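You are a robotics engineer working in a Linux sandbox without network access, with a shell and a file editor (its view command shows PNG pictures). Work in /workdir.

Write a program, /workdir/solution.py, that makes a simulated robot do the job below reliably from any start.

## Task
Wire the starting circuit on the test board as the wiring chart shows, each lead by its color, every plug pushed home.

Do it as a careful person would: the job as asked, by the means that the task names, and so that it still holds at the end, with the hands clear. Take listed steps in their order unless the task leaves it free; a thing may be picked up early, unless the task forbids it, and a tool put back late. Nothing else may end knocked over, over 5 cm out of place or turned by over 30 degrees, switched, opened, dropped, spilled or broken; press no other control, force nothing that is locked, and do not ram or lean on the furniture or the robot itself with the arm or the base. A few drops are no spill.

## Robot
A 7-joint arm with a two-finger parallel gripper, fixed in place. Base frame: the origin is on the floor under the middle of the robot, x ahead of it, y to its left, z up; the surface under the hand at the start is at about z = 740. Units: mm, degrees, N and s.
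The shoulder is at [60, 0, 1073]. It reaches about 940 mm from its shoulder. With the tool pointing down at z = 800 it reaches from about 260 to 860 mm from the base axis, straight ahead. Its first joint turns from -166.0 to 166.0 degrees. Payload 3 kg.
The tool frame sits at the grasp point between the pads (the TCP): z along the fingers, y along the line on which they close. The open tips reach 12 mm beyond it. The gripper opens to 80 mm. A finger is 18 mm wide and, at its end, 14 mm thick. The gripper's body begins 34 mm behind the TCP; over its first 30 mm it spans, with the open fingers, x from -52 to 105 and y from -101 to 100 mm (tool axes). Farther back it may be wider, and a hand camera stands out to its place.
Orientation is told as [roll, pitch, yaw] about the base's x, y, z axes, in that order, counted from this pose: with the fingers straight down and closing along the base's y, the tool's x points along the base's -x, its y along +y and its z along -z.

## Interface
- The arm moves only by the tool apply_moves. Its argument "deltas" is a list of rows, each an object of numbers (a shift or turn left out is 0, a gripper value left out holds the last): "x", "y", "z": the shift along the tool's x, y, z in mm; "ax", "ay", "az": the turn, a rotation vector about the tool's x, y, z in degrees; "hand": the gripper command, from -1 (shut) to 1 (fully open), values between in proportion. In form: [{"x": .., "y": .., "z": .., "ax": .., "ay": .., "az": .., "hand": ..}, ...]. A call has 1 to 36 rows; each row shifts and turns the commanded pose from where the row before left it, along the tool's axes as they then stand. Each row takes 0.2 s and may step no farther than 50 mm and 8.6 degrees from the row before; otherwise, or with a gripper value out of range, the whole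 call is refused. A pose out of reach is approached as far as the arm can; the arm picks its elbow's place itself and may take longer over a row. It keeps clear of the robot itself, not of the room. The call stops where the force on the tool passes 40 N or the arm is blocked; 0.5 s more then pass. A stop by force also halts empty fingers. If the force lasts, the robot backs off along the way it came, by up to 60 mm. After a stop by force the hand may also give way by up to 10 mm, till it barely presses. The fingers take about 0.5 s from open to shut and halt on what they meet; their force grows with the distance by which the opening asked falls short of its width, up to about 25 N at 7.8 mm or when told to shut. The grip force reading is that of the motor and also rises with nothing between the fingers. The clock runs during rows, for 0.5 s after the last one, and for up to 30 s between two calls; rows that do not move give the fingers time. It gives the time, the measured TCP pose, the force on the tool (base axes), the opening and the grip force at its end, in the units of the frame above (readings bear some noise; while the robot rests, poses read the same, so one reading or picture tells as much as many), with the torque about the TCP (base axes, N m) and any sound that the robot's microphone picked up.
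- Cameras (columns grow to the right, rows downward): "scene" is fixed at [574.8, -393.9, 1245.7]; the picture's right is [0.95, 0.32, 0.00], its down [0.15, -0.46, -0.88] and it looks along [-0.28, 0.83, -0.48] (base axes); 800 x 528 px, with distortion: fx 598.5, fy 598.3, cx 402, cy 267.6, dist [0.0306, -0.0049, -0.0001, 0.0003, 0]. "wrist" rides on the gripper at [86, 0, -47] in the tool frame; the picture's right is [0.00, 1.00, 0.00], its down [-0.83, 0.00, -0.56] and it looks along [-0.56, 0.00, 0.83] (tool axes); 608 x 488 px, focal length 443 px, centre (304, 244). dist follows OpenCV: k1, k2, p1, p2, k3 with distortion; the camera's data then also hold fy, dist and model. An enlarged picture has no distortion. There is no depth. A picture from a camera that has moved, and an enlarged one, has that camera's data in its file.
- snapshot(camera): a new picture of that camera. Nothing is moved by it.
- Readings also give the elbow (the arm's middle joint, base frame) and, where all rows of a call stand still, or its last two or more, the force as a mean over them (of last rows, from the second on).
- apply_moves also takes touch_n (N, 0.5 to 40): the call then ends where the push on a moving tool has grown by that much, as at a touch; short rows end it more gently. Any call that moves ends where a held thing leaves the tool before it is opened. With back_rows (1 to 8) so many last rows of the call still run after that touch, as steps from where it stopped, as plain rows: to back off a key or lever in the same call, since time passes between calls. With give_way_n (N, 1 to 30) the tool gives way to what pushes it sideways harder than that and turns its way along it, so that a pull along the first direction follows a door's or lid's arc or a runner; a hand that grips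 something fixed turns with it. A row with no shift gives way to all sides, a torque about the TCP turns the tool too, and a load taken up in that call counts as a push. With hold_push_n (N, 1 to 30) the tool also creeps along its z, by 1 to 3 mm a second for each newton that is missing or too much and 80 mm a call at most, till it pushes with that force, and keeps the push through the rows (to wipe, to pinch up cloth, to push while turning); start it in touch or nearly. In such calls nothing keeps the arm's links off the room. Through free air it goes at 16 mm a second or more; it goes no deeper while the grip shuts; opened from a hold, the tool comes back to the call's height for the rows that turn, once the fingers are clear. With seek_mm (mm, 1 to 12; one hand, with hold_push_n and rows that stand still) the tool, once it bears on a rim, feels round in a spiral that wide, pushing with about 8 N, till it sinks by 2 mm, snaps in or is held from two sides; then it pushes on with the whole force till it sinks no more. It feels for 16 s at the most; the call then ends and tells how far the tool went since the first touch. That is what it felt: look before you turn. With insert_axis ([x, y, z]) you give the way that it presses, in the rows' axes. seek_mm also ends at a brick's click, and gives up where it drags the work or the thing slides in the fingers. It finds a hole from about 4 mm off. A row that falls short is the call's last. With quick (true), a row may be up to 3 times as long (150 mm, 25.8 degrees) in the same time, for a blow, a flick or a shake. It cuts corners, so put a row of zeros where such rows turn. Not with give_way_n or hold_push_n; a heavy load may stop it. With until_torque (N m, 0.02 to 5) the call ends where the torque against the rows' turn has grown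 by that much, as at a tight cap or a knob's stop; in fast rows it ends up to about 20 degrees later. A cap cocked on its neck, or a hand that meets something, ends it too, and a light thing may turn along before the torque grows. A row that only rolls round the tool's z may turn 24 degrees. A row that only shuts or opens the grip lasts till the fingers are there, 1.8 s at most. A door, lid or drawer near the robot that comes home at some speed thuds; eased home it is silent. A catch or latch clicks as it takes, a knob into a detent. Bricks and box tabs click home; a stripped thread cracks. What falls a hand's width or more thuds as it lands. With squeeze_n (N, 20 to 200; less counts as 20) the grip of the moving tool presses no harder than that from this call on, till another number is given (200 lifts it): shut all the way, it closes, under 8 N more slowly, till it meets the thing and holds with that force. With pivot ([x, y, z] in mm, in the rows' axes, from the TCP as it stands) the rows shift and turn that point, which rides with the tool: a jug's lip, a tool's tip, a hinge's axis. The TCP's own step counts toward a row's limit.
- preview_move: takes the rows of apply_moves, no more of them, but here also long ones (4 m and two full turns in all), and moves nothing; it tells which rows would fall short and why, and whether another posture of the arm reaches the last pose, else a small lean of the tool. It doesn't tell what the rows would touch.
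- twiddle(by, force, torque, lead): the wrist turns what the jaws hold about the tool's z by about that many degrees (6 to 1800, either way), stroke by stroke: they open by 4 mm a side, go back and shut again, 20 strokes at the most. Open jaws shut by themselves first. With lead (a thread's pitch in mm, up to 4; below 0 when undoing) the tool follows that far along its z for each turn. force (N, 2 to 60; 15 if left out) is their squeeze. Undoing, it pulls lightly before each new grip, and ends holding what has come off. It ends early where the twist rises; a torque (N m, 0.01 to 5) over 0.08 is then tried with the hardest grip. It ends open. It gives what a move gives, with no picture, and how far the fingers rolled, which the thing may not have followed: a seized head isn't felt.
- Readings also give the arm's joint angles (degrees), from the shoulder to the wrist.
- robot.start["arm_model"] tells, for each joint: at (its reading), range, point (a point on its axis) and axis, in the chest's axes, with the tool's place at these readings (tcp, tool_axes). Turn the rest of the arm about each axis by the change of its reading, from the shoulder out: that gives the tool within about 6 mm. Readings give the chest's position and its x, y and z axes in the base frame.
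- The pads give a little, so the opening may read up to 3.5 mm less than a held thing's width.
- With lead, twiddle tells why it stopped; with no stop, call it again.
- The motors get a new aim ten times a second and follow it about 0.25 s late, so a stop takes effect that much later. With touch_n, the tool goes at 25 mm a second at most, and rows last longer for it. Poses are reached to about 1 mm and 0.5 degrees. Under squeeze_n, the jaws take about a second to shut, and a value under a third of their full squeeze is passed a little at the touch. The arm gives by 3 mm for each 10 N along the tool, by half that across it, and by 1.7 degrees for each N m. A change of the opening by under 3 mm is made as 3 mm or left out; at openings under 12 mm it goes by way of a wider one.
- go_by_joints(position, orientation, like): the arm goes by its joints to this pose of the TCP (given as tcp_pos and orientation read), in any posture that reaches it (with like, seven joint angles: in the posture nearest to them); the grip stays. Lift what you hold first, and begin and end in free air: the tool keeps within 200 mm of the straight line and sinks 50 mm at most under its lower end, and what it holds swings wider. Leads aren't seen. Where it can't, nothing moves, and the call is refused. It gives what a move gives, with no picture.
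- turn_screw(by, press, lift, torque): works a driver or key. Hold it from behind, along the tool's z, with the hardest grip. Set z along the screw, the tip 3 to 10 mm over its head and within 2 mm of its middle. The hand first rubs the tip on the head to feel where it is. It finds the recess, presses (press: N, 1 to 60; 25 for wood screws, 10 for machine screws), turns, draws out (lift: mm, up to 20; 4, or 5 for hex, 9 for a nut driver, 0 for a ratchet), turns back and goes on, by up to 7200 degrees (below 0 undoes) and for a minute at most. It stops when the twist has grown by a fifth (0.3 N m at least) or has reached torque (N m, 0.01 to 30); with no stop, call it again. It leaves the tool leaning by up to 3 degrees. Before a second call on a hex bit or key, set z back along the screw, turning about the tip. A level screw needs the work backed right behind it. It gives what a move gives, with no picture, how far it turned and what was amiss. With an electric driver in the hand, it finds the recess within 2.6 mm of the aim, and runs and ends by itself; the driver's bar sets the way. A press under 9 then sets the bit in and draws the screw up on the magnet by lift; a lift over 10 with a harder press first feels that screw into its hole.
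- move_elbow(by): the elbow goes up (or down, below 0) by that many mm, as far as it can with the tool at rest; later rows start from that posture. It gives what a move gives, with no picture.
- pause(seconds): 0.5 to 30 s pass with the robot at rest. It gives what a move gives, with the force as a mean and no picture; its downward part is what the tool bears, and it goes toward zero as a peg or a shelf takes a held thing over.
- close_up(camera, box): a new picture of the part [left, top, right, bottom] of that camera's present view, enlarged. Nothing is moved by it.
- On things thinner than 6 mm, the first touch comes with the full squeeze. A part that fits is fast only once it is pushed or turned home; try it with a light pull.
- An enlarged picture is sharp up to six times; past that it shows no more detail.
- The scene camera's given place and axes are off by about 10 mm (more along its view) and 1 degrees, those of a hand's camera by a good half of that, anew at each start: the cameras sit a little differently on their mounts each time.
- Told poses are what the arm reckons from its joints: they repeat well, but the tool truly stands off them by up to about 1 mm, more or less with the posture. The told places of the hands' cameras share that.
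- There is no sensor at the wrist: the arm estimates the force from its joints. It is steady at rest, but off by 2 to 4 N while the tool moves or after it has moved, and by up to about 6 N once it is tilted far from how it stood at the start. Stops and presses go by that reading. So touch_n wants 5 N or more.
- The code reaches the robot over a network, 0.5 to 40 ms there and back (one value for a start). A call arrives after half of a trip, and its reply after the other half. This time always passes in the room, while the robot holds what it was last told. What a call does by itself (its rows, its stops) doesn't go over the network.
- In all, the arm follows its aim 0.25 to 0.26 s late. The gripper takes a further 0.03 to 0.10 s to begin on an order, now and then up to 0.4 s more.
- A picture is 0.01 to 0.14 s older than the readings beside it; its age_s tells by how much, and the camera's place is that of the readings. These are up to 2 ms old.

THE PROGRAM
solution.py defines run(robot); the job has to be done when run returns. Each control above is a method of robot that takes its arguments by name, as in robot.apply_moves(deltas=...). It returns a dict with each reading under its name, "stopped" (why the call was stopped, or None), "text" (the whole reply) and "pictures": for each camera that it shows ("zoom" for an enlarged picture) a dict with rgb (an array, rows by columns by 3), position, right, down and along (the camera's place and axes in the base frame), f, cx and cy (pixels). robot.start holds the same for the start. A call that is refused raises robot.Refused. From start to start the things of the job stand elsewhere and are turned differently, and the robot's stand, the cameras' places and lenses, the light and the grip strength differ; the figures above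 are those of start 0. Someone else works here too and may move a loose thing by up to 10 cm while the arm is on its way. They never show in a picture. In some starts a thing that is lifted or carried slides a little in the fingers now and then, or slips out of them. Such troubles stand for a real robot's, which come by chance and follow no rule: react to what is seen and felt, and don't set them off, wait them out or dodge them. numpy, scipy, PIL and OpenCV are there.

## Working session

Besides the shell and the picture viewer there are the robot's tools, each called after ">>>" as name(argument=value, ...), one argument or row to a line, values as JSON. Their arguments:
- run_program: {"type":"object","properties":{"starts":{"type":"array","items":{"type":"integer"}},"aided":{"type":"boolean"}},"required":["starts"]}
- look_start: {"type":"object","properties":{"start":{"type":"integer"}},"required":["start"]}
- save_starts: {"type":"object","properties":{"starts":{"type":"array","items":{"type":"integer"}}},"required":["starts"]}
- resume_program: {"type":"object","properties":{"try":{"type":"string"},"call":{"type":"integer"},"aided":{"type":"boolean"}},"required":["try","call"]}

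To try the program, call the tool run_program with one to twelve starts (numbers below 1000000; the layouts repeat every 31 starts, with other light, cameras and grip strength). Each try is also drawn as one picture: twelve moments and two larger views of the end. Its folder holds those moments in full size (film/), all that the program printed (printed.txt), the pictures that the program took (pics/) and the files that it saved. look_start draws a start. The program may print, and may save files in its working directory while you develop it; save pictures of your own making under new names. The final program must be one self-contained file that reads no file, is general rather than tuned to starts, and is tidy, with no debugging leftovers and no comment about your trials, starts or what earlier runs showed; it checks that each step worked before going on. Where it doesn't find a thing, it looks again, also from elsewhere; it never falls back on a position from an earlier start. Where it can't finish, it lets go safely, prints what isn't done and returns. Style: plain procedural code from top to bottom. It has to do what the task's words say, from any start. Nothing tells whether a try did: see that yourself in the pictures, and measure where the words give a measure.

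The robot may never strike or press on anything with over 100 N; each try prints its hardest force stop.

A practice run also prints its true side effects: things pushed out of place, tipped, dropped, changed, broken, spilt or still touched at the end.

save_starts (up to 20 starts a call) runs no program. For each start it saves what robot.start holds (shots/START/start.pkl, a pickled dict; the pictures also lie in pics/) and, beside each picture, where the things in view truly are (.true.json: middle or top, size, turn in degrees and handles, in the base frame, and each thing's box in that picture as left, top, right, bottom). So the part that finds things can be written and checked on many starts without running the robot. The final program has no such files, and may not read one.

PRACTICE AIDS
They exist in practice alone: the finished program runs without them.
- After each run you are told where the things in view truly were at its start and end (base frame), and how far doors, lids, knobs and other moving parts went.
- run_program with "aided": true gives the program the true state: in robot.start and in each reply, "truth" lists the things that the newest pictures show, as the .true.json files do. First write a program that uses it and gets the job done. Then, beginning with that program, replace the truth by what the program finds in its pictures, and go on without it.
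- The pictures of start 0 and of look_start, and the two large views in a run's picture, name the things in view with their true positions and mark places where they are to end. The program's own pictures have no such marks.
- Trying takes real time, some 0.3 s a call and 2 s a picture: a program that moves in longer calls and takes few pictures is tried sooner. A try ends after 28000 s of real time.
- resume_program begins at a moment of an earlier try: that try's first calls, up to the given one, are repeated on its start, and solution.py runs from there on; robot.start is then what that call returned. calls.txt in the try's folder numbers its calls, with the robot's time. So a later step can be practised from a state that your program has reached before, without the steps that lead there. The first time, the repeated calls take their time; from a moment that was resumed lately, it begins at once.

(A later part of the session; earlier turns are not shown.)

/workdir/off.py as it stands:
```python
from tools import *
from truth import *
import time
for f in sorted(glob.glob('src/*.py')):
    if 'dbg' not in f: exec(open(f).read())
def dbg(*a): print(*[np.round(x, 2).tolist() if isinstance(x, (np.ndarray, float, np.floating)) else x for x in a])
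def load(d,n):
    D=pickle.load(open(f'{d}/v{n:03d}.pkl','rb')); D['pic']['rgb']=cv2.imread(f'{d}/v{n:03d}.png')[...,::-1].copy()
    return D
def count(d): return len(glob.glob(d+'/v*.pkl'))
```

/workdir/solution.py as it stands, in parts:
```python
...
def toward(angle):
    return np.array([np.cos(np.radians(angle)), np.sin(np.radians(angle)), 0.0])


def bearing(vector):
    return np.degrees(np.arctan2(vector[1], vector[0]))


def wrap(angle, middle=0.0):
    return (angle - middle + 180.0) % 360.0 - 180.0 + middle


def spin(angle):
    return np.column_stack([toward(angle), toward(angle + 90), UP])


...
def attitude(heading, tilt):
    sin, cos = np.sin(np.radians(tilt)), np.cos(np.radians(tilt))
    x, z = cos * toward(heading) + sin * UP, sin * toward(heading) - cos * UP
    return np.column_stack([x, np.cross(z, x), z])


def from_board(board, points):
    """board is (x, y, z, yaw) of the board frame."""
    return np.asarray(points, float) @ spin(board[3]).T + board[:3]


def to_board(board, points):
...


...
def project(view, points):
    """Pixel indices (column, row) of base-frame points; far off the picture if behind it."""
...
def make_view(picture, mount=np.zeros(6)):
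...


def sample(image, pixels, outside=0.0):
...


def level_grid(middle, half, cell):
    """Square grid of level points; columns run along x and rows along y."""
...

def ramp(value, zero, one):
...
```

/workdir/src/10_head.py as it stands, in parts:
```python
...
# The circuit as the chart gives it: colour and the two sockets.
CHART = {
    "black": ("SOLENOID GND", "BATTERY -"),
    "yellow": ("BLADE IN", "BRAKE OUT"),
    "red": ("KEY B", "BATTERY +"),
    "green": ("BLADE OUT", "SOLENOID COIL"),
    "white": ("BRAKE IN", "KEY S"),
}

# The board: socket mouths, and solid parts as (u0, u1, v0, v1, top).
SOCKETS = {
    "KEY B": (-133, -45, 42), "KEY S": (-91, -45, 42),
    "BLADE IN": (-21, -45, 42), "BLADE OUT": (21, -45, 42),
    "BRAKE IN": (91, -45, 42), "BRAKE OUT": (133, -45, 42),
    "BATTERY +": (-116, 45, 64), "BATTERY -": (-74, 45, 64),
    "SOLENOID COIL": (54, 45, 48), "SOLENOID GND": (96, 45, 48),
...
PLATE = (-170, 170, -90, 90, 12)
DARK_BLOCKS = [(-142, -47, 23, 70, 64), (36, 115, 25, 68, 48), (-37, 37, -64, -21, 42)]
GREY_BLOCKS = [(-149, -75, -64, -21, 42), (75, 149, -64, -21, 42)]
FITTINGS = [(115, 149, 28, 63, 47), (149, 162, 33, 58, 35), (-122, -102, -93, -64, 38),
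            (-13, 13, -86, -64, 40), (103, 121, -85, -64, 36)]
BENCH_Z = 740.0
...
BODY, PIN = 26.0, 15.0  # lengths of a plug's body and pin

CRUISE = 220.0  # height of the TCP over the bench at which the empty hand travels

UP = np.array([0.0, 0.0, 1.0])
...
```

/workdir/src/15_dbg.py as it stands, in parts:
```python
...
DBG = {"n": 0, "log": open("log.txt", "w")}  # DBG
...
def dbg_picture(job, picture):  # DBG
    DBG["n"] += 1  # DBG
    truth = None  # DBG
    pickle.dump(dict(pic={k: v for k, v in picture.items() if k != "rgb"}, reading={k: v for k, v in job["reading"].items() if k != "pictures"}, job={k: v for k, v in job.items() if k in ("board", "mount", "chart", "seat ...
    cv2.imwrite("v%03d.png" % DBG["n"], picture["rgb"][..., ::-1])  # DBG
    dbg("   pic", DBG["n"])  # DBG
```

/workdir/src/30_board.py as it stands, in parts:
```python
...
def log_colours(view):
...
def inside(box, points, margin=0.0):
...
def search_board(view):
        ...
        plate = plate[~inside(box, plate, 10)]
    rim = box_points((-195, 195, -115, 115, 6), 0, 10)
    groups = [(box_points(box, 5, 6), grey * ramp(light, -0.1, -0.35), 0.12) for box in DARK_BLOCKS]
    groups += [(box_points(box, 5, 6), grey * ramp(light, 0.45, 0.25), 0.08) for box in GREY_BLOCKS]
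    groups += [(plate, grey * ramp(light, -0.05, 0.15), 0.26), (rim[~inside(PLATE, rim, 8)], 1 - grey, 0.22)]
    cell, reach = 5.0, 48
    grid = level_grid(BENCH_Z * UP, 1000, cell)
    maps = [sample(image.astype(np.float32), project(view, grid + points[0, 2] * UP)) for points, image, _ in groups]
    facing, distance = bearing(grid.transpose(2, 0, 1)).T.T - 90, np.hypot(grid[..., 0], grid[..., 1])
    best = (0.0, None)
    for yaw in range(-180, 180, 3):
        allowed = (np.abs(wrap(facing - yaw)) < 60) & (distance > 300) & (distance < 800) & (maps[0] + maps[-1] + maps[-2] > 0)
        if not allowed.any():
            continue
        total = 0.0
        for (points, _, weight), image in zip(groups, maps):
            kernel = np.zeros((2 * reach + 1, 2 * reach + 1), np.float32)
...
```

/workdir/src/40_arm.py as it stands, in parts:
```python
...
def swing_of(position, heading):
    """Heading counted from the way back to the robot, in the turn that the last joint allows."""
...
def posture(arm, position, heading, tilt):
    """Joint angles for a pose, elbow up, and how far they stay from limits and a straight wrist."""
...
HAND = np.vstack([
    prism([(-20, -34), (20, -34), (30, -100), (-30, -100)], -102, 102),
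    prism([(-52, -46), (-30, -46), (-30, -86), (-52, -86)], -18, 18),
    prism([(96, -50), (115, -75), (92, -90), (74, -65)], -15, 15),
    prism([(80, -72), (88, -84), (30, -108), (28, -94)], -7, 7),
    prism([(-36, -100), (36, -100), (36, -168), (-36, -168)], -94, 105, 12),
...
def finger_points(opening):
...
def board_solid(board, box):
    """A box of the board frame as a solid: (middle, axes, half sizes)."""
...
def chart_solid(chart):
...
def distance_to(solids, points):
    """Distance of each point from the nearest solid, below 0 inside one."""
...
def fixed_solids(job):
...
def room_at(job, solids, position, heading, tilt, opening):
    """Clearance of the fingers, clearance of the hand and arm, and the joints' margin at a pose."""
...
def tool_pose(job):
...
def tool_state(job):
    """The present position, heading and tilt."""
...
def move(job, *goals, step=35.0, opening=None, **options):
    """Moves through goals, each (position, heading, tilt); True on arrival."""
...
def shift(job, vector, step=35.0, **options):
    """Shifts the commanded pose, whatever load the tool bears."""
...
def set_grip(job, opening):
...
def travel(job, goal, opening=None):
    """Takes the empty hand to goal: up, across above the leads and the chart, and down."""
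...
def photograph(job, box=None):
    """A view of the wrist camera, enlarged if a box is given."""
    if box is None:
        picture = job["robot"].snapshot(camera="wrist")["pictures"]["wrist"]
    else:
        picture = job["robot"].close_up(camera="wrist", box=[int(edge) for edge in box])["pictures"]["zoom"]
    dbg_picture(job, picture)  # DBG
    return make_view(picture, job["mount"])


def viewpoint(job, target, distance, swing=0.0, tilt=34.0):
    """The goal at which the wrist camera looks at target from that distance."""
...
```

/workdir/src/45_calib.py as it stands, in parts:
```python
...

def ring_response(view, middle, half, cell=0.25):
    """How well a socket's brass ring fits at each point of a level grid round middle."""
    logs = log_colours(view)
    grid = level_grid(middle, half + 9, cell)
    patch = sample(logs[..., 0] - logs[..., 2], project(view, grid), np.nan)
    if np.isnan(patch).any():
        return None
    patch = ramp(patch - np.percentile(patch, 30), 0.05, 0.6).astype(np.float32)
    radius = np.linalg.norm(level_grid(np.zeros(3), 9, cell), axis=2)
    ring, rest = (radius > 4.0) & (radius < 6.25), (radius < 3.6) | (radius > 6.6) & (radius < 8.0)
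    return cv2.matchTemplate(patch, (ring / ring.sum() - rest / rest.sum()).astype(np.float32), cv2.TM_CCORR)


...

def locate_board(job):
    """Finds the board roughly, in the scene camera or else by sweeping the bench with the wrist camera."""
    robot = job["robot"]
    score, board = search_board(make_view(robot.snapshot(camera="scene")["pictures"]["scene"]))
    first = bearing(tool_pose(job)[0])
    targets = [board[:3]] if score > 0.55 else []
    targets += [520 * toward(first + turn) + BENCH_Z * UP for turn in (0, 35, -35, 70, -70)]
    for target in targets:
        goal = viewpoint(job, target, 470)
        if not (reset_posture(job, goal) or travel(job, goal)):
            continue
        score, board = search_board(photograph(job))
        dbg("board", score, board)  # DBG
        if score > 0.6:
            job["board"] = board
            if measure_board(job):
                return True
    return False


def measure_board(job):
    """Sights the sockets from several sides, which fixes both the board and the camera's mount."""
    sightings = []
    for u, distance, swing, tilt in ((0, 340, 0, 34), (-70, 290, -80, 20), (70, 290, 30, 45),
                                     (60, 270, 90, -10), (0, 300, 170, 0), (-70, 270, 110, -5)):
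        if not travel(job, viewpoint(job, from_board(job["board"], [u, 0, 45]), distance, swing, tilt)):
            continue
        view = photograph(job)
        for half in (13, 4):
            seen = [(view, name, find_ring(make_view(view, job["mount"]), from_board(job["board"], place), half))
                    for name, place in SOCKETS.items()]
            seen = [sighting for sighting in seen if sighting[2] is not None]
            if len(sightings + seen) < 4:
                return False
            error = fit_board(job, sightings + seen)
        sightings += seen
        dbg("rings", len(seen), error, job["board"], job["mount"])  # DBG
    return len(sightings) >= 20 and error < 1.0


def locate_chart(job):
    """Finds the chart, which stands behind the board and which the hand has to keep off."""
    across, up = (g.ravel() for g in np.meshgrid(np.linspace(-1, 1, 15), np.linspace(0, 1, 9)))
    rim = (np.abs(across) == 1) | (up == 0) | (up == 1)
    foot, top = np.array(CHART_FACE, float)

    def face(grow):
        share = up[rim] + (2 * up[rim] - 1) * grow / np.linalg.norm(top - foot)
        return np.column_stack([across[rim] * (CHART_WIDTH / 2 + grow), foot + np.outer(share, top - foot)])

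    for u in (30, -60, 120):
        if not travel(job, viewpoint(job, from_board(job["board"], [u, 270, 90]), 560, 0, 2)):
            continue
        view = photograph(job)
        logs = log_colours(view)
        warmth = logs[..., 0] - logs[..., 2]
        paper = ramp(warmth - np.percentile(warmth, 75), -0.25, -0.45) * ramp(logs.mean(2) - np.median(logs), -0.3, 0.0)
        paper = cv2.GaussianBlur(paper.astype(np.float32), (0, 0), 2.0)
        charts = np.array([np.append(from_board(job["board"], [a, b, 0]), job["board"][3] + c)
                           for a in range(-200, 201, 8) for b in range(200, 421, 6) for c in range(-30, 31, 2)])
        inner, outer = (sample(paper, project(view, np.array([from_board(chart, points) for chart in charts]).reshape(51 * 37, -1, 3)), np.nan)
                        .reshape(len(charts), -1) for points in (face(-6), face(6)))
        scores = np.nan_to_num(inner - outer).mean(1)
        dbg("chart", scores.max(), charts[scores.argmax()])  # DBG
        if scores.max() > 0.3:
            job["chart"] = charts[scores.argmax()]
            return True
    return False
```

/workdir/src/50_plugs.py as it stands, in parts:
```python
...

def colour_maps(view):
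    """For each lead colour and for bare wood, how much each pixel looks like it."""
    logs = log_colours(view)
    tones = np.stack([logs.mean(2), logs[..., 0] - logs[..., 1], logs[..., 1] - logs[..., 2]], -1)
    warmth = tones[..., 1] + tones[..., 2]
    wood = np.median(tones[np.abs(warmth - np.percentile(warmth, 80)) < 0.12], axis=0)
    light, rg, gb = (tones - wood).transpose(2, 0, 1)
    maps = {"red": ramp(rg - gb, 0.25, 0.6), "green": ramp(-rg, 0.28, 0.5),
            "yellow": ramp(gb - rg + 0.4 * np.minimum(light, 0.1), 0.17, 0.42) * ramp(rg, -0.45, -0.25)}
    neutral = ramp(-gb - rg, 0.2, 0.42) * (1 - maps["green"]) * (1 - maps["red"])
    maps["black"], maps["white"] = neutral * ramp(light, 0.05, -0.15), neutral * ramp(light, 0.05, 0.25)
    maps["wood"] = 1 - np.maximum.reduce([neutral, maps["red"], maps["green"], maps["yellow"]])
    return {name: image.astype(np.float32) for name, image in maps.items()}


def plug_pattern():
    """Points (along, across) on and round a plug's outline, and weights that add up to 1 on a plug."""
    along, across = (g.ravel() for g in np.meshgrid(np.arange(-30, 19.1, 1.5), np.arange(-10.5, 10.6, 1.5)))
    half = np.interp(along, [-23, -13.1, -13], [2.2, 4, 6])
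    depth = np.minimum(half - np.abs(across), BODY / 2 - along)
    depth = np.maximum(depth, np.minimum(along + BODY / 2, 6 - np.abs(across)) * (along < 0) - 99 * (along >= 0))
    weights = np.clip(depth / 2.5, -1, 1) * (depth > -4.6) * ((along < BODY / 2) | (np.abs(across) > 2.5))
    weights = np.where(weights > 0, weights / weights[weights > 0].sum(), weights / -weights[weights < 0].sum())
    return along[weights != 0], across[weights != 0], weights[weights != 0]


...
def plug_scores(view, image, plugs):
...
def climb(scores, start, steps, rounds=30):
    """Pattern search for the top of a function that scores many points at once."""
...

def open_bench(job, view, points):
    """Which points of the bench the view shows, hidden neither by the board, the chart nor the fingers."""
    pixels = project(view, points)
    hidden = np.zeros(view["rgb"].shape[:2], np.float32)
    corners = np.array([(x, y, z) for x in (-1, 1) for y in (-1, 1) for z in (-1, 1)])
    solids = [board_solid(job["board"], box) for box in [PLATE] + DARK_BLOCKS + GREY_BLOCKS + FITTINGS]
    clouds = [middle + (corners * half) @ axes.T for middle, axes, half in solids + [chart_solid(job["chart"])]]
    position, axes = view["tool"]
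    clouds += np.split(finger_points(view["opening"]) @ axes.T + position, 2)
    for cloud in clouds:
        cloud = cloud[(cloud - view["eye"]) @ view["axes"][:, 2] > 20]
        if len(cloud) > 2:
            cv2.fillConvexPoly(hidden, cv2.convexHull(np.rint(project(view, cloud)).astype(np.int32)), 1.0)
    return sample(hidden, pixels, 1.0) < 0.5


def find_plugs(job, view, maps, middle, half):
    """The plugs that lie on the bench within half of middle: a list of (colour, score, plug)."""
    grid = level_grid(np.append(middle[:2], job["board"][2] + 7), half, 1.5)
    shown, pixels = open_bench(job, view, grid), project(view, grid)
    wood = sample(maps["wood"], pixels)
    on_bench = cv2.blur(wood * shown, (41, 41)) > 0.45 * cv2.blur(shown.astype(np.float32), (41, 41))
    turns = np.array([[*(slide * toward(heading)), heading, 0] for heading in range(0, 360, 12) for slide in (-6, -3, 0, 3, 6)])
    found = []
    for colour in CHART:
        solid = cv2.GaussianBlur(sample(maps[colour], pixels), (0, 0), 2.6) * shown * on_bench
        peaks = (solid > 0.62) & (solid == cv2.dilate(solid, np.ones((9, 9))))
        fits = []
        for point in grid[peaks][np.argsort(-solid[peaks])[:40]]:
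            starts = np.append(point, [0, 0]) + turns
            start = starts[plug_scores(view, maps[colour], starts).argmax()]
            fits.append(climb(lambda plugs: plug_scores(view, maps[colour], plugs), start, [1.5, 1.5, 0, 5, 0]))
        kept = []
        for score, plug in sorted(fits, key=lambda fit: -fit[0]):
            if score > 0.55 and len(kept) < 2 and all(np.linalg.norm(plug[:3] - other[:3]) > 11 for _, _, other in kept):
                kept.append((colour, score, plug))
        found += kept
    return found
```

```bash
cd /workdir
python3 - <<'EOF'
s=open('/workdir/src/10_head.py').read()
a=s.index('CHART = {'); b=s.index('# The board: socket')
s=s[:a]+'''CHART = {
    "white": ("BRAKE IN", "KEY S"),
    "green": ("BLADE OUT", "SOLENOID COIL"),
    "yellow": ("BLADE IN", "BRAKE OUT"),
    "red": ("KEY B", "BATTERY +"),
    "black": ("SOLENOID GND", "BATTERY -"),
}

'''+s[b:]
s=s.replace("CRUISE =",'''HOME = 14.5  # height of the body's middle over the socket's mouth when the plug is home
TETHER = 275.0  # how far a plug may go from the other one once that is seated

LEAN = 49.0  # tilt at which a plug is taken for plugging in
GRIP_BACK, GRIP_RISE = 6.5, 9.5  # the TCP then lies so far behind the body's middle and above it
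CRUISE =''')
open('/workdir/src/10_head.py','w').write(s)

s=open('/workdir/src/30_board.py').read()
s=s.replace("bearing(grid.transpose(2, 0, 1)).T.T - 90","bearing(np.moveaxis(grid, 2, 0)) - 90")
open('/workdir/src/30_board.py','w').write(s)

s=open('/workdir/src/40_arm.py').read()
s=s.replace('''    return make_view(picture, job["mount"])
''','''    return make_view(dict(picture, tool=tool_pose(job), opening=job["reading"]["grip_width"]), job["mount"])
''')
s+='''
def look_down(job, target, distance):
    """A view of target from above and from the robot's side of the bench, or None."""
    swing = wrap(job["board"][3] + 90 - bearing(target))
    for tilt in (30, 15, 0, -15):
        goal = viewpoint(job, target, distance, swing, tilt)
        if posture(job["arm"], *goal)[1] > 15 and travel(job, goal, opening=80):
            return photograph(job)
    return None

'''
open('/workdir/src/40_arm.py','w').write(s)

s=open('/workdir/src/45_calib.py').read()
a=s.index('def ring_response'); b=s.index('def locate_board')
s=s[:a]+'''def ring_response(view, middle, half, cell):
    """How well a socket's ring, brass or glaring white, fits at each point of a level grid round middle."""
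    patch = sample(log_colours(view), project(view, level_grid(middle, half + 9, cell)), np.nan)
    if np.isnan(patch).any():
        return np.zeros((2 * round(half / cell) + 1,) * 2, np.float32)
    radius = np.linalg.norm(level_grid(np.zeros(3), 9, cell), axis=2)
    ring, rest = (radius > 4.0) & (radius < 6.25), (radius < 3.6) | (radius > 6.6) & (radius < 8.0)
    kernel = (ring / ring.sum() - rest / rest.sum()).astype(np.float32)
    responses = [cv2.matchTemplate(ramp(tone - np.percentile(tone, 30), 0.05, full).astype(np.float32), kernel, cv2.TM_CCORR)
                 for tone, full in ((patch[..., 0] - patch[..., 2], 0.6), (patch.mean(2), 0.8))]
    return responses[0] if responses[0].max() > 0.4 else responses[1]


def find_ring(view, middle, half):
    """The pixel of the ring's middle, if one shows within half of where it is expected."""
    cell = 0.25
    response = ring_response(view, middle, half, cell)
    if response.max() < 0.4 or response.max() > response[1:-1, 1:-1].max():
        return None
    weight = np.maximum(response - 0.9 * response.max(), 0)
    return project(view, np.tensordot(weight, level_grid(middle, half, cell), 2) / weight.sum())


def sight_rings(job, view, half):
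    """Sightings (view, socket, pixel) of the rings, all of them shifted alike by up to half."""
    view = make_view(view, job["mount"])
    places = {name: from_board(job["board"], place) for name, place in SOCKETS.items()}
    votes = sum(cv2.GaussianBlur(cv2.dilate(np.maximum(ring_response(view, place, half, 0.5), 0) ** 2, np.ones((7, 7))), (0, 0), 2)
                for place in places.values())
    offset = level_grid(np.zeros(3), half, 0.5).reshape(-1, 3)[votes.argmax()]
    seen = [(view, name, find_ring(view, place + offset, 4)) for name, place in places.items()]
    return [sighting for sighting in seen if sighting[2] is not None]


def fit_board(job, height, doubt):
    """Fits the board's pose and the wrist camera's mount to the sightings; the bench is at height, give or take doubt."""
    def misses(values):
        rows = [(project(make_view(view, values[4:]), from_board(values[:4], SOCKETS[name])) - pixel)
                * np.linalg.norm(view["eye"] - job["board"][:3]) / view["f"] / 0.4 for view, name, pixel in job["sightings"]]
        return np.concatenate(rows + [values[4:7] / 6, values[7:] / 0.8, [(values[2] - height) / doubt]])

    fit = least_squares(misses, np.append(job["board"], job["mount"]), loss="soft_l1", x_scale=[1, 1, 1, .3, 1, 1, 1, .2, .2, .2])
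    job["board"], job["mount"] = fit.x[:4], fit.x[4:]
    return 0.4 * np.percentile(np.abs(fit.fun[:-7]), 80)


'''+s[b:]
a=s.index('def measure_board'); b=s.index('def locate_chart')
s=s[:a]+'''def measure_board(job):
    """Sights the sockets from several sides, which fixes both the board and the camera's mount."""
    views, job["sightings"] = [], []
    for u, distance, swing, tilt in ((0, 360, 0, 30), (-50, 290, -80, 20), (50, 290, 30, 50), (60, 250, 90, -10),
                                     (0, 300, 170, 0), (-70, 250, 110, -15), (0, 240, -10, 10)):
        if travel(job, viewpoint(job, from_board(job["board"], [u, 0, 45]), distance, swing, tilt)):
            views.append(photograph(job))
            job["sightings"] += sight_rings(job, views[-1], 20)
            if len(job["sightings"]) < 4:
                return False
            error = fit_board(job, BENCH_Z, 3)  
            dbg("rings", len(job["sightings"]), error, job["board"], job["mount"])  # DBG
    job["sightings"] = [sighting for view in views for sighting in sight_rings(job, view, 2)]
    return len(job["sightings"]) >= 25 and fit_board(job, BENCH_Z, 10) < 1.0


'''+s[b:]
s=s.replace('''        charts = np.array([np.append(from_board(job["board"], [a, b, 0]), job["board"][3] + c)
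                           for a in range(-200, 201, 8) for b in range(200, 421, 6) for c in range(-30, 31, 2)])
        inner, outer = (sample(paper, project(view, np.array([from_board(chart, points) for chart in charts]).reshape(51 * 37, -1, 3)), np.nan)
                        .reshape(len(charts), -1) for points in (face(-6), face(6)))
        scores = np.nan_to_num(inner - outer).mean(1)
        dbg("chart", scores.max(), charts[scores.argmax()])  # DBG
        if scores.max() > 0.3:
            job["chart"] = charts[scores.argmax()]
            return True
''','''        feet = from_board(job["board"], [(a, b, 0) for a in range(-200, 201, 8) for b in range(200, 421, 6)])
        fits = []
        for yaw in job["board"][3] + np.arange(-30, 31, 2):
            inner, outer = (sample(paper, project(view, feet[:, None] + face(grow) @ spin(yaw).T), np.nan) for grow in (-6, 6))
            scores = np.nan_to_num(inner - outer).mean(1)
            fits.append((scores.max(), np.append(feet[scores.argmax()], yaw)))
        score, chart = max(fits, key=lambda fit: fit[0])
        dbg("chart", score, chart)  # DBG
        if score > 0.3:
            job["chart"] = chart
            return True
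''')
open('/workdir/src/45_calib.py','w').write(s)

s=open('/workdir/src/50_plugs.py').read()
s=s.replace('''    depth = np.maximum(depth, np.minimum(along + BODY / 2, 6 - np.abs(across)) * (along < 0) - 99 * (along >= 0))
''','')
a=s.index('def find_plugs')
s=s[:a]+'''def round_plug(plug, along, across):
    """Level grid of points at the plug's height, by their distances along and across it."""
    along, across = np.meshgrid(along, across)
    return plug[:3] + along[..., None] * toward(plug[3]) + across[..., None] * toward(plug[3] + 90)


def find_plugs(job, view, maps, colour, middle, half):
    """The plugs of a colour, two at most, that lie on the bench within half of middle."""
    grid = level_grid(np.append(middle[:2], job["board"][2] + 7), half, 1.5)
    solid = cv2.GaussianBlur(sample(maps[colour], project(view, grid)), (0, 0), 2.6) * sample(maps["open"], project(view, grid))
    solid *= cv2.blur(sample(maps["wood"], project(view, grid)), (25, 25)) > 0.2
    peaks = (solid > 0.62) & (solid == cv2.dilate(solid, np.ones((9, 9))))
    turns = np.array([[*(slide * toward(heading)), heading, 0] for heading in range(0, 360, 12) for slide in (-6, -3, 0, 3, 6)])
    fits, kept = [], []
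    for point in grid[peaks][np.argsort(-solid[peaks])[:60]]:
        starts = np.append(point, [0, 0]) + turns
        start = starts[plug_scores(view, maps[colour], starts).argmax()]
        fits.append(climb(lambda plugs: plug_scores(view, maps[colour], plugs), start, [1.5, 1.5, 0, 5, 0]))
    for score, plug in sorted(fits, key=lambda fit: -fit[0]):
        body, flanks = (project(view, round_plug(plug, np.arange(-20, 21, 2), across)) for across in ([0], [-12, 12]))
        if (score > 0.7 and sample(maps["open"], body).mean() > 0.75 and sample(maps["wood"], flanks).mean() > 0.3
                and all(np.linalg.norm(plug[:3] - other[:3]) > 11 for other in kept)):
            kept.append(plug)
            dbg("   plug", colour, score, to_board(job["board"], plug[:3]), wrap(plug[3] - job["board"][3]))  # DBG
    return kept[:2]


def in_the_way(view, maps, colour, plug):
    """The area of other leads on the plug and where the fingers go down beside it, in square mm."""
    points = round_plug(plug, np.arange(-22, 30), np.arange(-27, 28))
    along, across = np.meshgrid(np.arange(-22, 30), np.abs(np.arange(-27, 28)))
    others = np.maximum.reduce([maps[name] for name in CHART if name != colour and {name, colour} != {"black", "white"}])
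    own, others = (sample(image * maps["open"], project(view, points)) > 0.6 for image in (maps[colour], others))
    beside = (across > 10) & (along < 12)
    return int(((own | others) & beside).sum() + (others & (across > 4) & (across <= 10)).sum())


def chart_bench(job, view, maps):
    """Enters what a view shows into the map of the bench and into the lists of loose plugs."""
    pixels = project(view, from_board(job["board"], MAP))
    shown = sample(maps["open"], pixels) > 0.99
    job["bare"] = np.where(shown, sample(maps["wood"], pixels) > 0.5, job["bare"])
    job["top"] |= job["bare"]
    middle = view["eye"] + view["axes"][:, 2] * (job["board"][2] - view["eye"][2]) / view["axes"][2, 2]
    found = {colour: find_plugs(job, view, maps, colour, middle, 360) for colour in CHART}
    for colour, plugs in found.items():
        unseen = [old for old in job["loose"][colour] if all(np.linalg.norm(old[:3] - new[:3]) > 11 for new in plugs)
                  and sample(maps["open"], project(view, round_plug(old, [-25, 0, 25], [-12, 12]))).min() < 0.5]
        job["loose"][colour] = (plugs + unseen)[:2]
    return found


def survey(job, colour, count):
    """Looks over the bench until it has seen count plugs of the colour; gives each with what is in its way."""
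    hint = np.mean([plug[:3] for plug in job["loose"][colour]] or [job["board"][:3]], axis=0)
    stations = from_board(job["board"], STATIONS)
    seen = []
    for index in np.argsort(np.linalg.norm(stations - hint, axis=1) + 300 * (np.arange(len(stations)) >= 2)):
        view = look_down(job, stations[index], 450)
        if view is None:
            continue
        maps = bench_maps(job, view)
        seen += [(plug, in_the_way(view, maps, colour, plug)) for plug in chart_bench(job, view, maps)[colour]
                 if all(np.linalg.norm(plug[:3] - other[:3]) > 11 for other, _ in seen)]
        if len(seen) >= count:
            break
    return seen

'''
a=s.index('def open_bench'); b=s.index('def round_plug')
s=s[:a]+'''def bench_maps(job, view):
    """The colour maps, and under "open" the pixels hidden neither by the board, the chart nor the fingers."""
    shown = np.ones(view["rgb"].shape[:2], np.float32)
    corners = np.array([(x, y, z) for x in (-1, 1) for y in (-1, 1) for z in (-1, 1)])
    solids = [board_solid(job["board"], box) for box in [PLATE] + DARK_BLOCKS + GREY_BLOCKS + FITTINGS]
    clouds = [middle + (corners * (half + 1)) @ axes.T for middle, axes, half in solids + [chart_solid(job["chart"])]]
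    position, axes = view["tool"]
    clouds += np.split(finger_points(view["opening"]) @ axes.T + position, 2)
    for cloud in clouds:
        cloud = cloud[(cloud - view["eye"]) @ view["axes"][:, 2] > 20]
        if len(cloud) > 2:
            cv2.fillConvexPoly(shown, cv2.convexHull(np.rint(project(view, cloud)).astype(np.int32)), 0.0)
    return dict(colour_maps(view), open=shown)


'''+s[b:]
s=s.replace('''def colour_maps(view):''','''MAP_CELL = 3.0
MAP = level_grid(np.zeros(3), 720, MAP_CELL)[100:-100]
STATIONS = [(-330, -60, 0), (330, -60, 0), (0, -120, 0), (-330, 140, 0), (330, 140, 0), (0, 100, 0), (-540, -60, 0), (540, -60, 0)]


def colour_maps(view):''')
open('/workdir/src/50_plugs.py','w').write(s)
EOF
cat > src/60_plan.py <<'EOF'

# ---------------------------------------------------------------- planning

def loose_solids(job, plug):
    """The loose plugs other than the given one, as solids."""
    return [(other[:3] + toward(other[3]) * 2 - UP, spin(other[3]), np.array([25.0, 7.0, 6.0]))
            for plugs in job["loose"].values() for other in plugs if np.linalg.norm(other[:3] - plug[:3]) > 8]


def leaning_grasp(job, plug):
    position = plug[:3] - GRIP_BACK * toward(plug[3])
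    return np.append(position[:2], job["board"][2] + 6 + GRIP_RISE), plug[3], LEAN


def upright_grasp(job, plug, turn):
    """Fingers straight down, their tips above any cable; turn is 0 with the camera over the pin, else 180."""
    return np.append(plug[:2], job["board"][2] + 17), plug[3] + turn, 0.0


def look_pose(grasp):
    """Where the camera sees the plug well, a little short of a grasp."""
    position, heading, tilt = grasp
    return position + 65 * UP - (40 if tilt else 25) * toward(heading), heading, tilt


def fits(job, solids, grasp, spare=0.0):
    """Whether the open hand can look at a plug and take it."""
    if distance_to(solids, HAND[::3] @ attitude(*grasp[1:]).T + grasp[0]).min() < 3 + spare:
        return False
    for pose in (grasp, look_pose(grasp)):
        fingers, hand, margin = room_at(job, solids, *pose, 27 if grasp[2] else 22)
        if fingers < 1.5 + spare or hand < 3 + spare or margin < 5 + spare:
            return False
    return True


def map_at(job, image, points):
    cells = (to_board(job["board"], points) - MAP[0, 0])[..., :2] / MAP_CELL
    return sample(image.astype(np.float32), cells.reshape(1, -1, 2) if cells.ndim < 3 else cells)


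def edge_distances(job):
    """For each cell of the map, how far it lies inside the part of the bench top that has been seen."""
    top = (job["top"] | inside(PLATE, MAP, 40)).astype(np.uint8)
    top = cv2.morphologyEx(top, cv2.MORPH_CLOSE, np.ones((15, 15)), borderValue=0)
    return cv2.distanceTransform(top, cv2.DIST_L2, 5) * MAP_CELL


def free_spots(job, plug):
    """Places with a heading where a plug would lie on bare wood, well inside the bench's edges."""
    own = np.linalg.norm((from_board(job["board"], MAP) - plug[:3] + 12 * toward(plug[3]))[..., :2], axis=2) < 40
    bare, edges = job["bare"] | own & ~inside(PLATE, MAP, 3), edge_distances(job)
    points = from_board(job["board"], MAP[::5, ::5][(edges[::5, ::5] > 50) & bare[::5, ::5]]) + 7 * UP
    spots = []
    for heading in np.arange(0, 360, 15) + job["board"][3]:
        patch = round_plug(np.array([0, 0, 0, heading]), np.arange(-34, 39, 3), np.arange(-36, 37, 3)).reshape(-1, 3)
        clear = (map_at(job, bare, points[:, None] + patch) < 0.5).sum(1) <= 2
        spots += [[*point, heading, 0] for point in points[clear]]
    return np.array(spots).reshape(-1, 5)


def plan_shift(job, plug, anchor, goal):
    """A grasp and a place that leave a plug where the leaning hand can take it, or None.

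    anchor is the socket of the lead's other plug if that is seated, and goal the socket that this one is for.
    """
    solids = fixed_solids(job) + loose_solids(job, plug)
    turns = [turn for turn in (0, 180) if fits(job, solids, upright_grasp(job, plug, turn), -1.0)]
    spots = free_spots(job, plug)
    cost = np.linalg.norm(spots[:, :3] - plug[:3], axis=1) + 1.2 * np.abs(wrap(spots[:, 3] - plug[3]))
    if anchor is not None:
        away = spots[:, :3] - anchor
        bend = np.abs(wrap(spots[:, 3] - bearing(away.T)))
        cost += np.where(np.linalg.norm(away, axis=1) + 0.4 * bend < TETHER + 45, 1.5 * np.maximum(bend - 45, 0), np.inf)
    else:
        cost += 0.3 * np.linalg.norm(spots[:, :3] - goal, axis=1)
    cost += 150 * sum(np.linalg.norm(spots[:, :3] - old, axis=1) < 25 for old in job["tried"])
    for spare in (8.0, 3.0):
        for index in np.argsort(cost)[:1500]:
            if turns and np.isfinite(cost[index]) and fits(job, solids, leaning_grasp(job, spots[index]), spare):
                for turn in turns:
                    grasp, place = upright_grasp(job, plug, turn), upright_grasp(job, spots[index], turn)
                    if abs(swing_of(*place[:2]) - swing_of(*grasp[:2])) < 200 and fits(job, solids, place):
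                        return turn, spots[index]
    return None


def seat_pose(job, socket, heading, hold, height=0.0):
    """The pose in which a held plug is height short of home; hold is its middle in the tool's axes and its lean."""
    middle = from_board(job["board"], SOCKETS[socket]) + (HOME + height) * UP
    return middle - attitude(heading, hold[1] - 90) @ hold[0], heading, hold[1] - 90


def plan_heading(job, socket, hold):
    """The heading with the most room for the hand at a socket, or None."""
    solids = fixed_solids(dict(job, seated=[name for name in job["seated"] if name != socket]))
    best = (0.0, None)
    for heading in job["board"][3] + np.arange(-70, 171, 5):
        fingers, hand, margin = room_at(job, solids, *seat_pose(job, socket, heading, hold), 23)
        if min(fingers, hand) > 2 and margin > 5:
            margin = min(margin, posture(job["arm"], *seat_pose(job, socket, heading, hold, 70))[1])
            value = min(fingers + 5, hand, 1.5 * (margin - 4), 20) + 0.02 * min(hand, 2 * margin)
            best = max(best, (value, heading), key=lambda option: option[0])
    dbg("heading", socket, best[0], None if best[1] is None else best[1] - job["board"][3])  # DBG
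    return best[1]

EOF
cat > src/70_act.py <<'EOF'

# ---------------------------------------------------------------- handling the plugs

NOMINAL_HOLD = (attitude(0, LEAN).T @ [GRIP_BACK, 0, -GRIP_RISE], LEAN)
IN_HAND = [244, 278, 404, 438]


def raised(goal, height):
    return goal[0] + height * UP, *goal[1:]


def holding(job):
    return 8.5 < job["reading"]["grip_width"] < 14.5


def settle(job, goal):
    """Moves to goal and takes out what is left of the arm's error."""
    arrived = move(job, goal, step=10)
    for _ in range(2):
        if arrived and np.linalg.norm(goal[0] - tool_pose(job)[0]) > 0.45:
            arrived = move(job, goal)
    return arrived


def feel_bench(job):
    """Touches a bare place of the bench with the finger tips and refits the board to that height."""
    spots = free_spots(job, np.zeros(5))
    solids = fixed_solids(job) + loose_solids(job, np.zeros(5))
    for spot in spots[np.argsort(np.linalg.norm(spots[:, :3] - job["board"][:3] * [0.85, 0.85, 1], axis=1))[:600]]:
        pose = upright_grasp(job, spot, 0)
        if abs(swing_of(*pose[:2])) < 60 and fits(job, solids, pose, 10) and travel(job, raised(pose, 2), opening=20):
            touched = not shift(job, -14 * UP, step=0.6, touch_n=5)
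            height = tool_pose(job)[0][2] - 12.1
            shift(job, 30 * UP)
            dbg("bench", touched, height, job["board"])  # DBG
            if touched and abs(height - job["board"][2]) < 5:
                fit_board(job, height, 0.05)
                dbg("refit", job["board"], job["mount"])  # DBG
                return True
            return False
    return False


def take(job, colour, plug, turn=None):
    """Looks at a plug from close by and grips it, leaning or else upright with the given turn."""
    def grasp_for(plug):
        return leaning_grasp(job, plug) if turn is None else upright_grasp(job, plug, turn)

    opening = 27 if turn is None else 22
    if not travel(job, look_pose(grasp_for(plug)), opening=opening):
        return False
    view = photograph(job)
    maps = bench_maps(job, view)
    near = [seen for seen in find_plugs(job, view, maps, colour, plug, 30)
            if np.linalg.norm(seen[:3] - plug[:3]) < 10 and abs(wrap(seen[3] - plug[3])) < 15]
    if not near:
        return False
    dbg("   in the way", in_the_way(view, maps, colour, near[0]))  # DBG
    grasp = grasp_for(near[0])
    if move(job, raised(grasp, 22)) and move(job, raised(grasp, 5), step=10) and settle(job, grasp):
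        job["grasp"] = tool_pose(job)
        set_grip(job, 0)
        if holding(job):
            job["loose"][colour] = [other for other in job["loose"][colour] if np.linalg.norm(other[:3] - plug[:3]) > 8]
            return True
        set_grip(job, opening)
    shift(job, 40 * UP)
    return False


def shift_plug(job, colour, plug, turn, spot):
    """Lays a plug at another spot of the bench."""
    job["tried"].append(spot[:3])
    if not take(job, colour, plug, turn):
        return
    start, place = tool_state(job), upright_grasp(job, spot, turn)
    line = to_board(job["board"], np.linspace(start[0], place[0], 30))
    height = 130 if inside(PLATE, line, 45).any() else 35
    if move(job, raised(start, height), raised(place, height), raised(place, 8), step=20):
        move(job, raised(place, 0.5), step=4)
    put_down(job)
    job["loose"][colour].append(spot)


def put_down(job):
    set_grip(job, 24)
    shift(job, 50 * UP, step=15)


def carry(job, hover, anchor):
    """Brings the held plug over its socket; a tethered one goes high, so that its cable clears the board."""
    position, heading, tilt = tool_state(job)
    bench = job["board"][2]
    if anchor is None:
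        goals = [(position + 40 * UP, heading, tilt), (np.append(position[:2], bench + 140), heading, 0),
                 (np.append(hover[0][:2], bench + 160), hover[1], 0), raised(hover, 25)]
    else:
        root, out = anchor + 40 * UP, (position - anchor) * [1, 1, 0]
        span = np.linalg.norm((hover[0] - anchor)[:2])
        radius = TETHER - 35
        top = np.append(hover[0][:2], root[2] + np.sqrt(radius ** 2 - span ** 2))
        goals = [(position + 30 * UP - 0.05 * out, heading, tilt),
                 (root + radius * 0.707 * (out / np.linalg.norm(out) + UP), heading, 15),
                 (root + radius * UP, heading, 0), (top, hover[1], 0), raised(hover, 45)]
    return move(job, *goals, hover, step=22)


PROBES = [(0, 0), (2.4, 0), (-2.4, 0), (1.2, 2.1), (-1.2, -2.1), (-1.2, 2.1), (1.2, -2.1), (4.8, 0), (-4.8, 0)]


def push_home(job, socket, heading, hold):
    """Feels for the hole and pushes the plug in until it snaps."""
    home = seat_pose(job, socket, heading, hold)
    for along, across in PROBES:
        start = raised((home[0] + along * toward(heading) + across * toward(heading + 90), *home[1:]), PIN + 2.5)
        if not settle(job, start) or not holding(job):
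            return False
        before = tool_pose(job)[0][2]
        job["heard"] = ""
        shift(job, -10 * UP, step=2)
        sunk = before - tool_pose(job)[0][2]
        dbg("probe", socket, along, across, sunk, job["reading"]["force"])  # DBG
        if sunk < 6.6:
            shift(job, 10 * UP, step=5)
            continue
        depth = 10
        for extra in (PIN - 1.5, 2.5, 2.5):
            depth += extra
            if not shift(job, -extra * UP, step=2) or "snap" in job["heard"]:
                break
        short = tool_pose(job)[0][2] - home[0][2]
        dbg("pushed", socket, short, job["heard"], job["reading"]["force"])  # DBG
        if "snap" in job["heard"]:
            shift(job, max(0.0, depth - (before - tool_pose(job)[0][2]) - 1) * UP, step=3)
            return True
        shift(job, depth * UP, step=4)
    return False


def let_go(job):
    """Opens and draws the hand out from under the cable."""
    set_grip(job, 23)
    back = -tool_pose(job)[1][:, 2]
    shift(job, 60 * back, step=10)
    position, heading, _ = tool_state(job)
    move(job, (np.append(position[:2], job["board"][2] + CRUISE), heading, -20), step=25)


def plug_in(job, colour, plug, socket, anchor):
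    heading = plan_heading(job, socket, NOMINAL_HOLD)
    if heading is None or not take(job, colour, plug):
        return
    photograph(job, IN_HAND)  # DBG
    hold = NOMINAL_HOLD
    arrived = carry(job, seat_pose(job, socket, heading, hold, PIN + 20), anchor)
    photograph(job, IN_HAND)  # DBG
    dbg_scene(job, "hover " + socket)  # DBG
    if arrived and push_home(job, socket, heading, hold):
        job["seated"][socket] = heading
    let_go(job)
    dbg_scene(job, "left " + socket)  # DBG


def wire(job, colour):
    """Plugs in both ends of a lead."""
    job["tried"] = []
    for _ in range(8):
        empty = [name for name in CHART[colour] if name not in job["seated"]]
        if not empty:
            return
        anchors = [from_board(job["board"], SOCKETS[name]) for name in CHART[colour] if name in job["seated"]]
        anchor, goal = anchors[0] if anchors else None, from_board(job["board"], SOCKETS[empty[0]])
        seen = sorted(survey(job, colour, len(empty)), key=lambda sight: np.linalg.norm(sight[0][:3] - goal))
        dbg("== wire", colour, empty, [way for _, way in seen])  # DBG
        if not seen:
            return
        ready = [plug for plug, blocked in seen if blocked < 15
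                 and fits(job, fixed_solids(job) + loose_solids(job, plug), leaning_grasp(job, plug))]
        if ready:
            plug_in(job, colour, ready[0], empty[0], anchor)
            continue
        for plug, _ in seen:
            plan = plan_shift(job, plug, anchor, goal)
            dbg("shift", plan and (plan[0], to_board(job["board"], plan[1][:3]).round().tolist(), round(wrap(plan[1][3] - job["board"][3]))))  # DBG
            if plan:
                shift_plug(job, colour, plug, *plan)
                break
        else:
            return

EOF
cat > src/90_run.py <<'EOF'

# ---------------------------------------------------------------- the job

def new_job(robot):
    start = robot.start
    job = {"robot": robot, "reading": start, "heard": "", "mount": np.zeros(6), "seated": {},
           "loose": {colour: [] for colour in CHART}, "bare": np.zeros(MAP.shape[:2], bool), "top": np.zeros(MAP.shape[:2], bool)}
    job["arm"] = {key: np.array(value) for key, value in start["arm_model"].items()}
    job["arm"]["chest"] = start["chest position"]
    position, axes = tool_pose(job)
    wrist = start["pictures"]["wrist"]
    job["eye"], job["gaze"] = axes.T @ (wrist["position"] - position), axes.T @ wrist["along"]
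    return job


def run(robot):
    job = new_job(robot)
    if not (locate_board(job) and locate_chart(job)):
        print("Nothing is wired: the board or the chart was not found.")
        return
    for station in from_board(job["board"], STATIONS[:3]):
        view = look_down(job, station, 450)
        if view is not None:
            chart_bench(job, view, bench_maps(job, view))
    feel_bench(job)
    for colour in CHART:
        wire(job, colour)
    look_down(job, job["board"][:3], 450)
    print("Empty:", [name for name in SOCKETS if name not in job["seated"]])
EOF
cat >> src/15_dbg.py <<'EOF'
def dbg_scene(job, label):  # DBG
    if "scene" not in DBG:  # DBG
        view = make_view(job["robot"].start["pictures"]["scene"])  # DBG
        px = project(view, from_board(job["board"], [(u, v, z) for u in (-330, 330) for v in (-150, 100) for z in (0, 200)]))  # DBG
        DBG["scene"] = [int(max(0, px[:, 0].min())), int(max(0, px[:, 1].min())), int(min(799, px[:, 0].max())), int(min(527, px[:, 1].max()))]  # DBG
    DBG["s"] = DBG.get("s", 0) + 1  # DBG
    im = job["robot"].close_up(camera="scene", box=DBG["scene"])["pictures"]["zoom"]["rgb"][..., ::-1].copy()  # DBG
    cv2.putText(im, "%d %s" % (DBG["s"], label), (8, 28), 0, 0.9, (255, 255, 0), 2)  # DBG
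    cv2.imwrite("s%03d.jpg" % DBG["s"], im)  # DBG
    dbg("   scene", DBG["s"], label)  # DBG
EOF
sed -i 's/if k != "rgb"}, reading/if k != "rgb"}, reading/; s/("board", "mount", "chart", "seated", "grey")/("board", "mount", "chart", "seated", "loose", "grasp", "arm")/' src/15_dbg.py
cat src/*.py > solution.py && python3 -c "import solution" && rm -f log.txt
```

```text
(no output)
```

>>> run_program(
  starts=[0,2],
)

```text
start 0: the program ran to its end; ended at 564 s after 419 calls; force stops 1, the hardest at 40 N; side effects: none; picture: runs/013_start0/film.png
truly, at the start (base frame, mm): red jumper lead middle [216.0, 677.0, 743.0]; red bullet plug middle [90.0, 661.0, 746.0], turned -73.0 degrees; red bullet plug middle [103.0, 619.0, 746.0], turned -73.0 degrees; white jumper lead middle [599.0, 184.0, 743.0]; white bullet plug middle [499.0, 105.0, 746.0], turned -42.0 degrees; white bullet plug middle [532.0, 76.0, 746.0], turned -42.0 degrees; yellow jumper lead middle [178.0, 534.0, 743.0]; yellow bullet plug middle [61.0, 489.0, 746.0], turned -63.0 degrees; yellow bullet plug middle [81.0, 450.0, 746.0], turned -63.0 degrees; green jumper lead middle [90.0, 575.0, 743.0]; green bullet plug middle [-38.0, 577.0, 746.0], turned -81.0 degrees; green bullet plug middle [-31.0, 534.0, 746.0], turned -81.0 degrees; black jumper lead middle [534.0, 309.0, 743.0]; black bullet plug middle [447.0, 214.0, 746.0], turned -28.0 degrees; black bullet plug middle [486.0, 193.0, 746.0], turned -28.0 degrees; wiring chart middle [547.0, 558.0, 873.0], turned -43.0 degrees
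truly, at the end (base frame, mm): red jumper lead middle [196.0, 489.0, 804.0]; red bullet plug middle [207.0, 452.0, 791.0], turned 155.0 degrees; red bullet plug middle [283.0, 503.0, 813.0], turned -89.0 degrees; white jumper lead middle [263.0, 335.0, 801.0]; white bullet plug middle [366.0, 294.0, 791.0], turned 16.0 degrees; white bullet plug middle [237.0, 422.0, 791.0], turned 180.0 degrees; yellow jumper lead middle [183.0, 532.0, 749.0]; yellow bullet plug middle [72.0, 506.0, 746.0], turned 96.0 degrees; yellow bullet plug middle [62.0, 484.0, 751.0], turned 116.0 degrees; green jumper lead middle [172.0, 407.0, 777.0]; green bullet plug middle [52.0, 558.0, 747.0], turned -75.0 degrees; green bullet plug middle [316.0, 343.0, 791.0], turned 141.0 degrees; black jumper lead middle [454.0, 373.0, 782.0]; black bullet plug middle [438.0, 220.0, 746.0], turned -120.0 degrees; black bullet plug middle [433.0, 354.0, 797.0], turned 49.0 degrees; wiring chart middle [547.0, 558.0, 873.0], turned -43.0 degrees
Empty: ['BLADE IN', 'BRAKE OUT', 'BATTERY -', 'SOLENOID COIL']

start 2: the program ran to its end; ended at 498 s after 371 calls; force stops 0; side effects: none; picture: runs/013_start2/film.png
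truly, at the start (base frame, mm): red jumper lead middle [197.0, 455.0, 751.0]; red bullet plug middle [84.0, 403.0, 746.0], turned -57.0 degrees; red bullet plug middle [108.0, 366.0, 746.0], turned -57.0 degrees; white jumper lead middle [644.0, 136.0, 743.0]; white bullet plug middle [545.0, 55.0, 746.0], turned -41.0 degrees; white bullet plug middle [579.0, 26.0, 746.0], turned -41.0 degrees; yellow jumper lead middle [230.0, 599.0, 743.0]; yellow bullet plug middle [151.0, 498.0, 746.0], turned -28.0 degrees; yellow bullet plug middle [190.0, 477.0, 746.0], turned -28.0 degrees; green jumper lead middle [61.0, 634.0, 743.0]; green bullet plug middle [-31.0, 545.0, 746.0], turned -36.0 degrees; green bullet plug middle [4.0, 519.0, 746.0], turned -36.0 degrees; black jumper lead middle [653.0, 272.0, 743.0]; black bullet plug middle [553.0, 193.0, 746.0], turned -42.0 degrees; black bullet plug middle [586.0, 163.0, 746.0], turned -42.0 degrees
truly, at the end (base frame, mm): red jumper lead middle [214.0, 431.0, 762.0]; red bullet plug middle [83.0, 442.0, 746.0], turned -78.0 degrees; red bullet plug middle [107.0, 398.0, 746.0], turned -96.0 degrees; white jumper lead middle [294.0, 298.0, 801.0]; white bullet plug middle [401.0, 258.0, 791.0], turned 7.0 degrees; white bullet plug middle [272.0, 387.0, 791.0], turned -180.0 degrees; yellow jumper lead middle [340.0, 251.0, 800.0]; yellow bullet plug middle [322.0, 337.0, 791.0], turned 130.0 degrees; yellow bullet plug middle [431.0, 228.0, 791.0], turned -137.0 degrees; green jumper lead middle [221.0, 351.0, 781.0]; green bullet plug middle [83.0, 486.0, 746.0], turned 22.0 degrees; green bullet plug middle [351.0, 307.0, 791.0], turned 145.0 degrees; black jumper lead middle [365.0, 382.0, 810.0]; black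 bullet plug middle [348.0, 439.0, 813.0], turned -96.0 degrees; black bullet plug middle [468.0, 318.0, 797.0], turned 68.0 degrees; wiring chart middle [552.0, 548.0, 873.0], turned -53.0 degrees
Empty: ['KEY B', 'BATTERY +', 'SOLENOID COIL']
```

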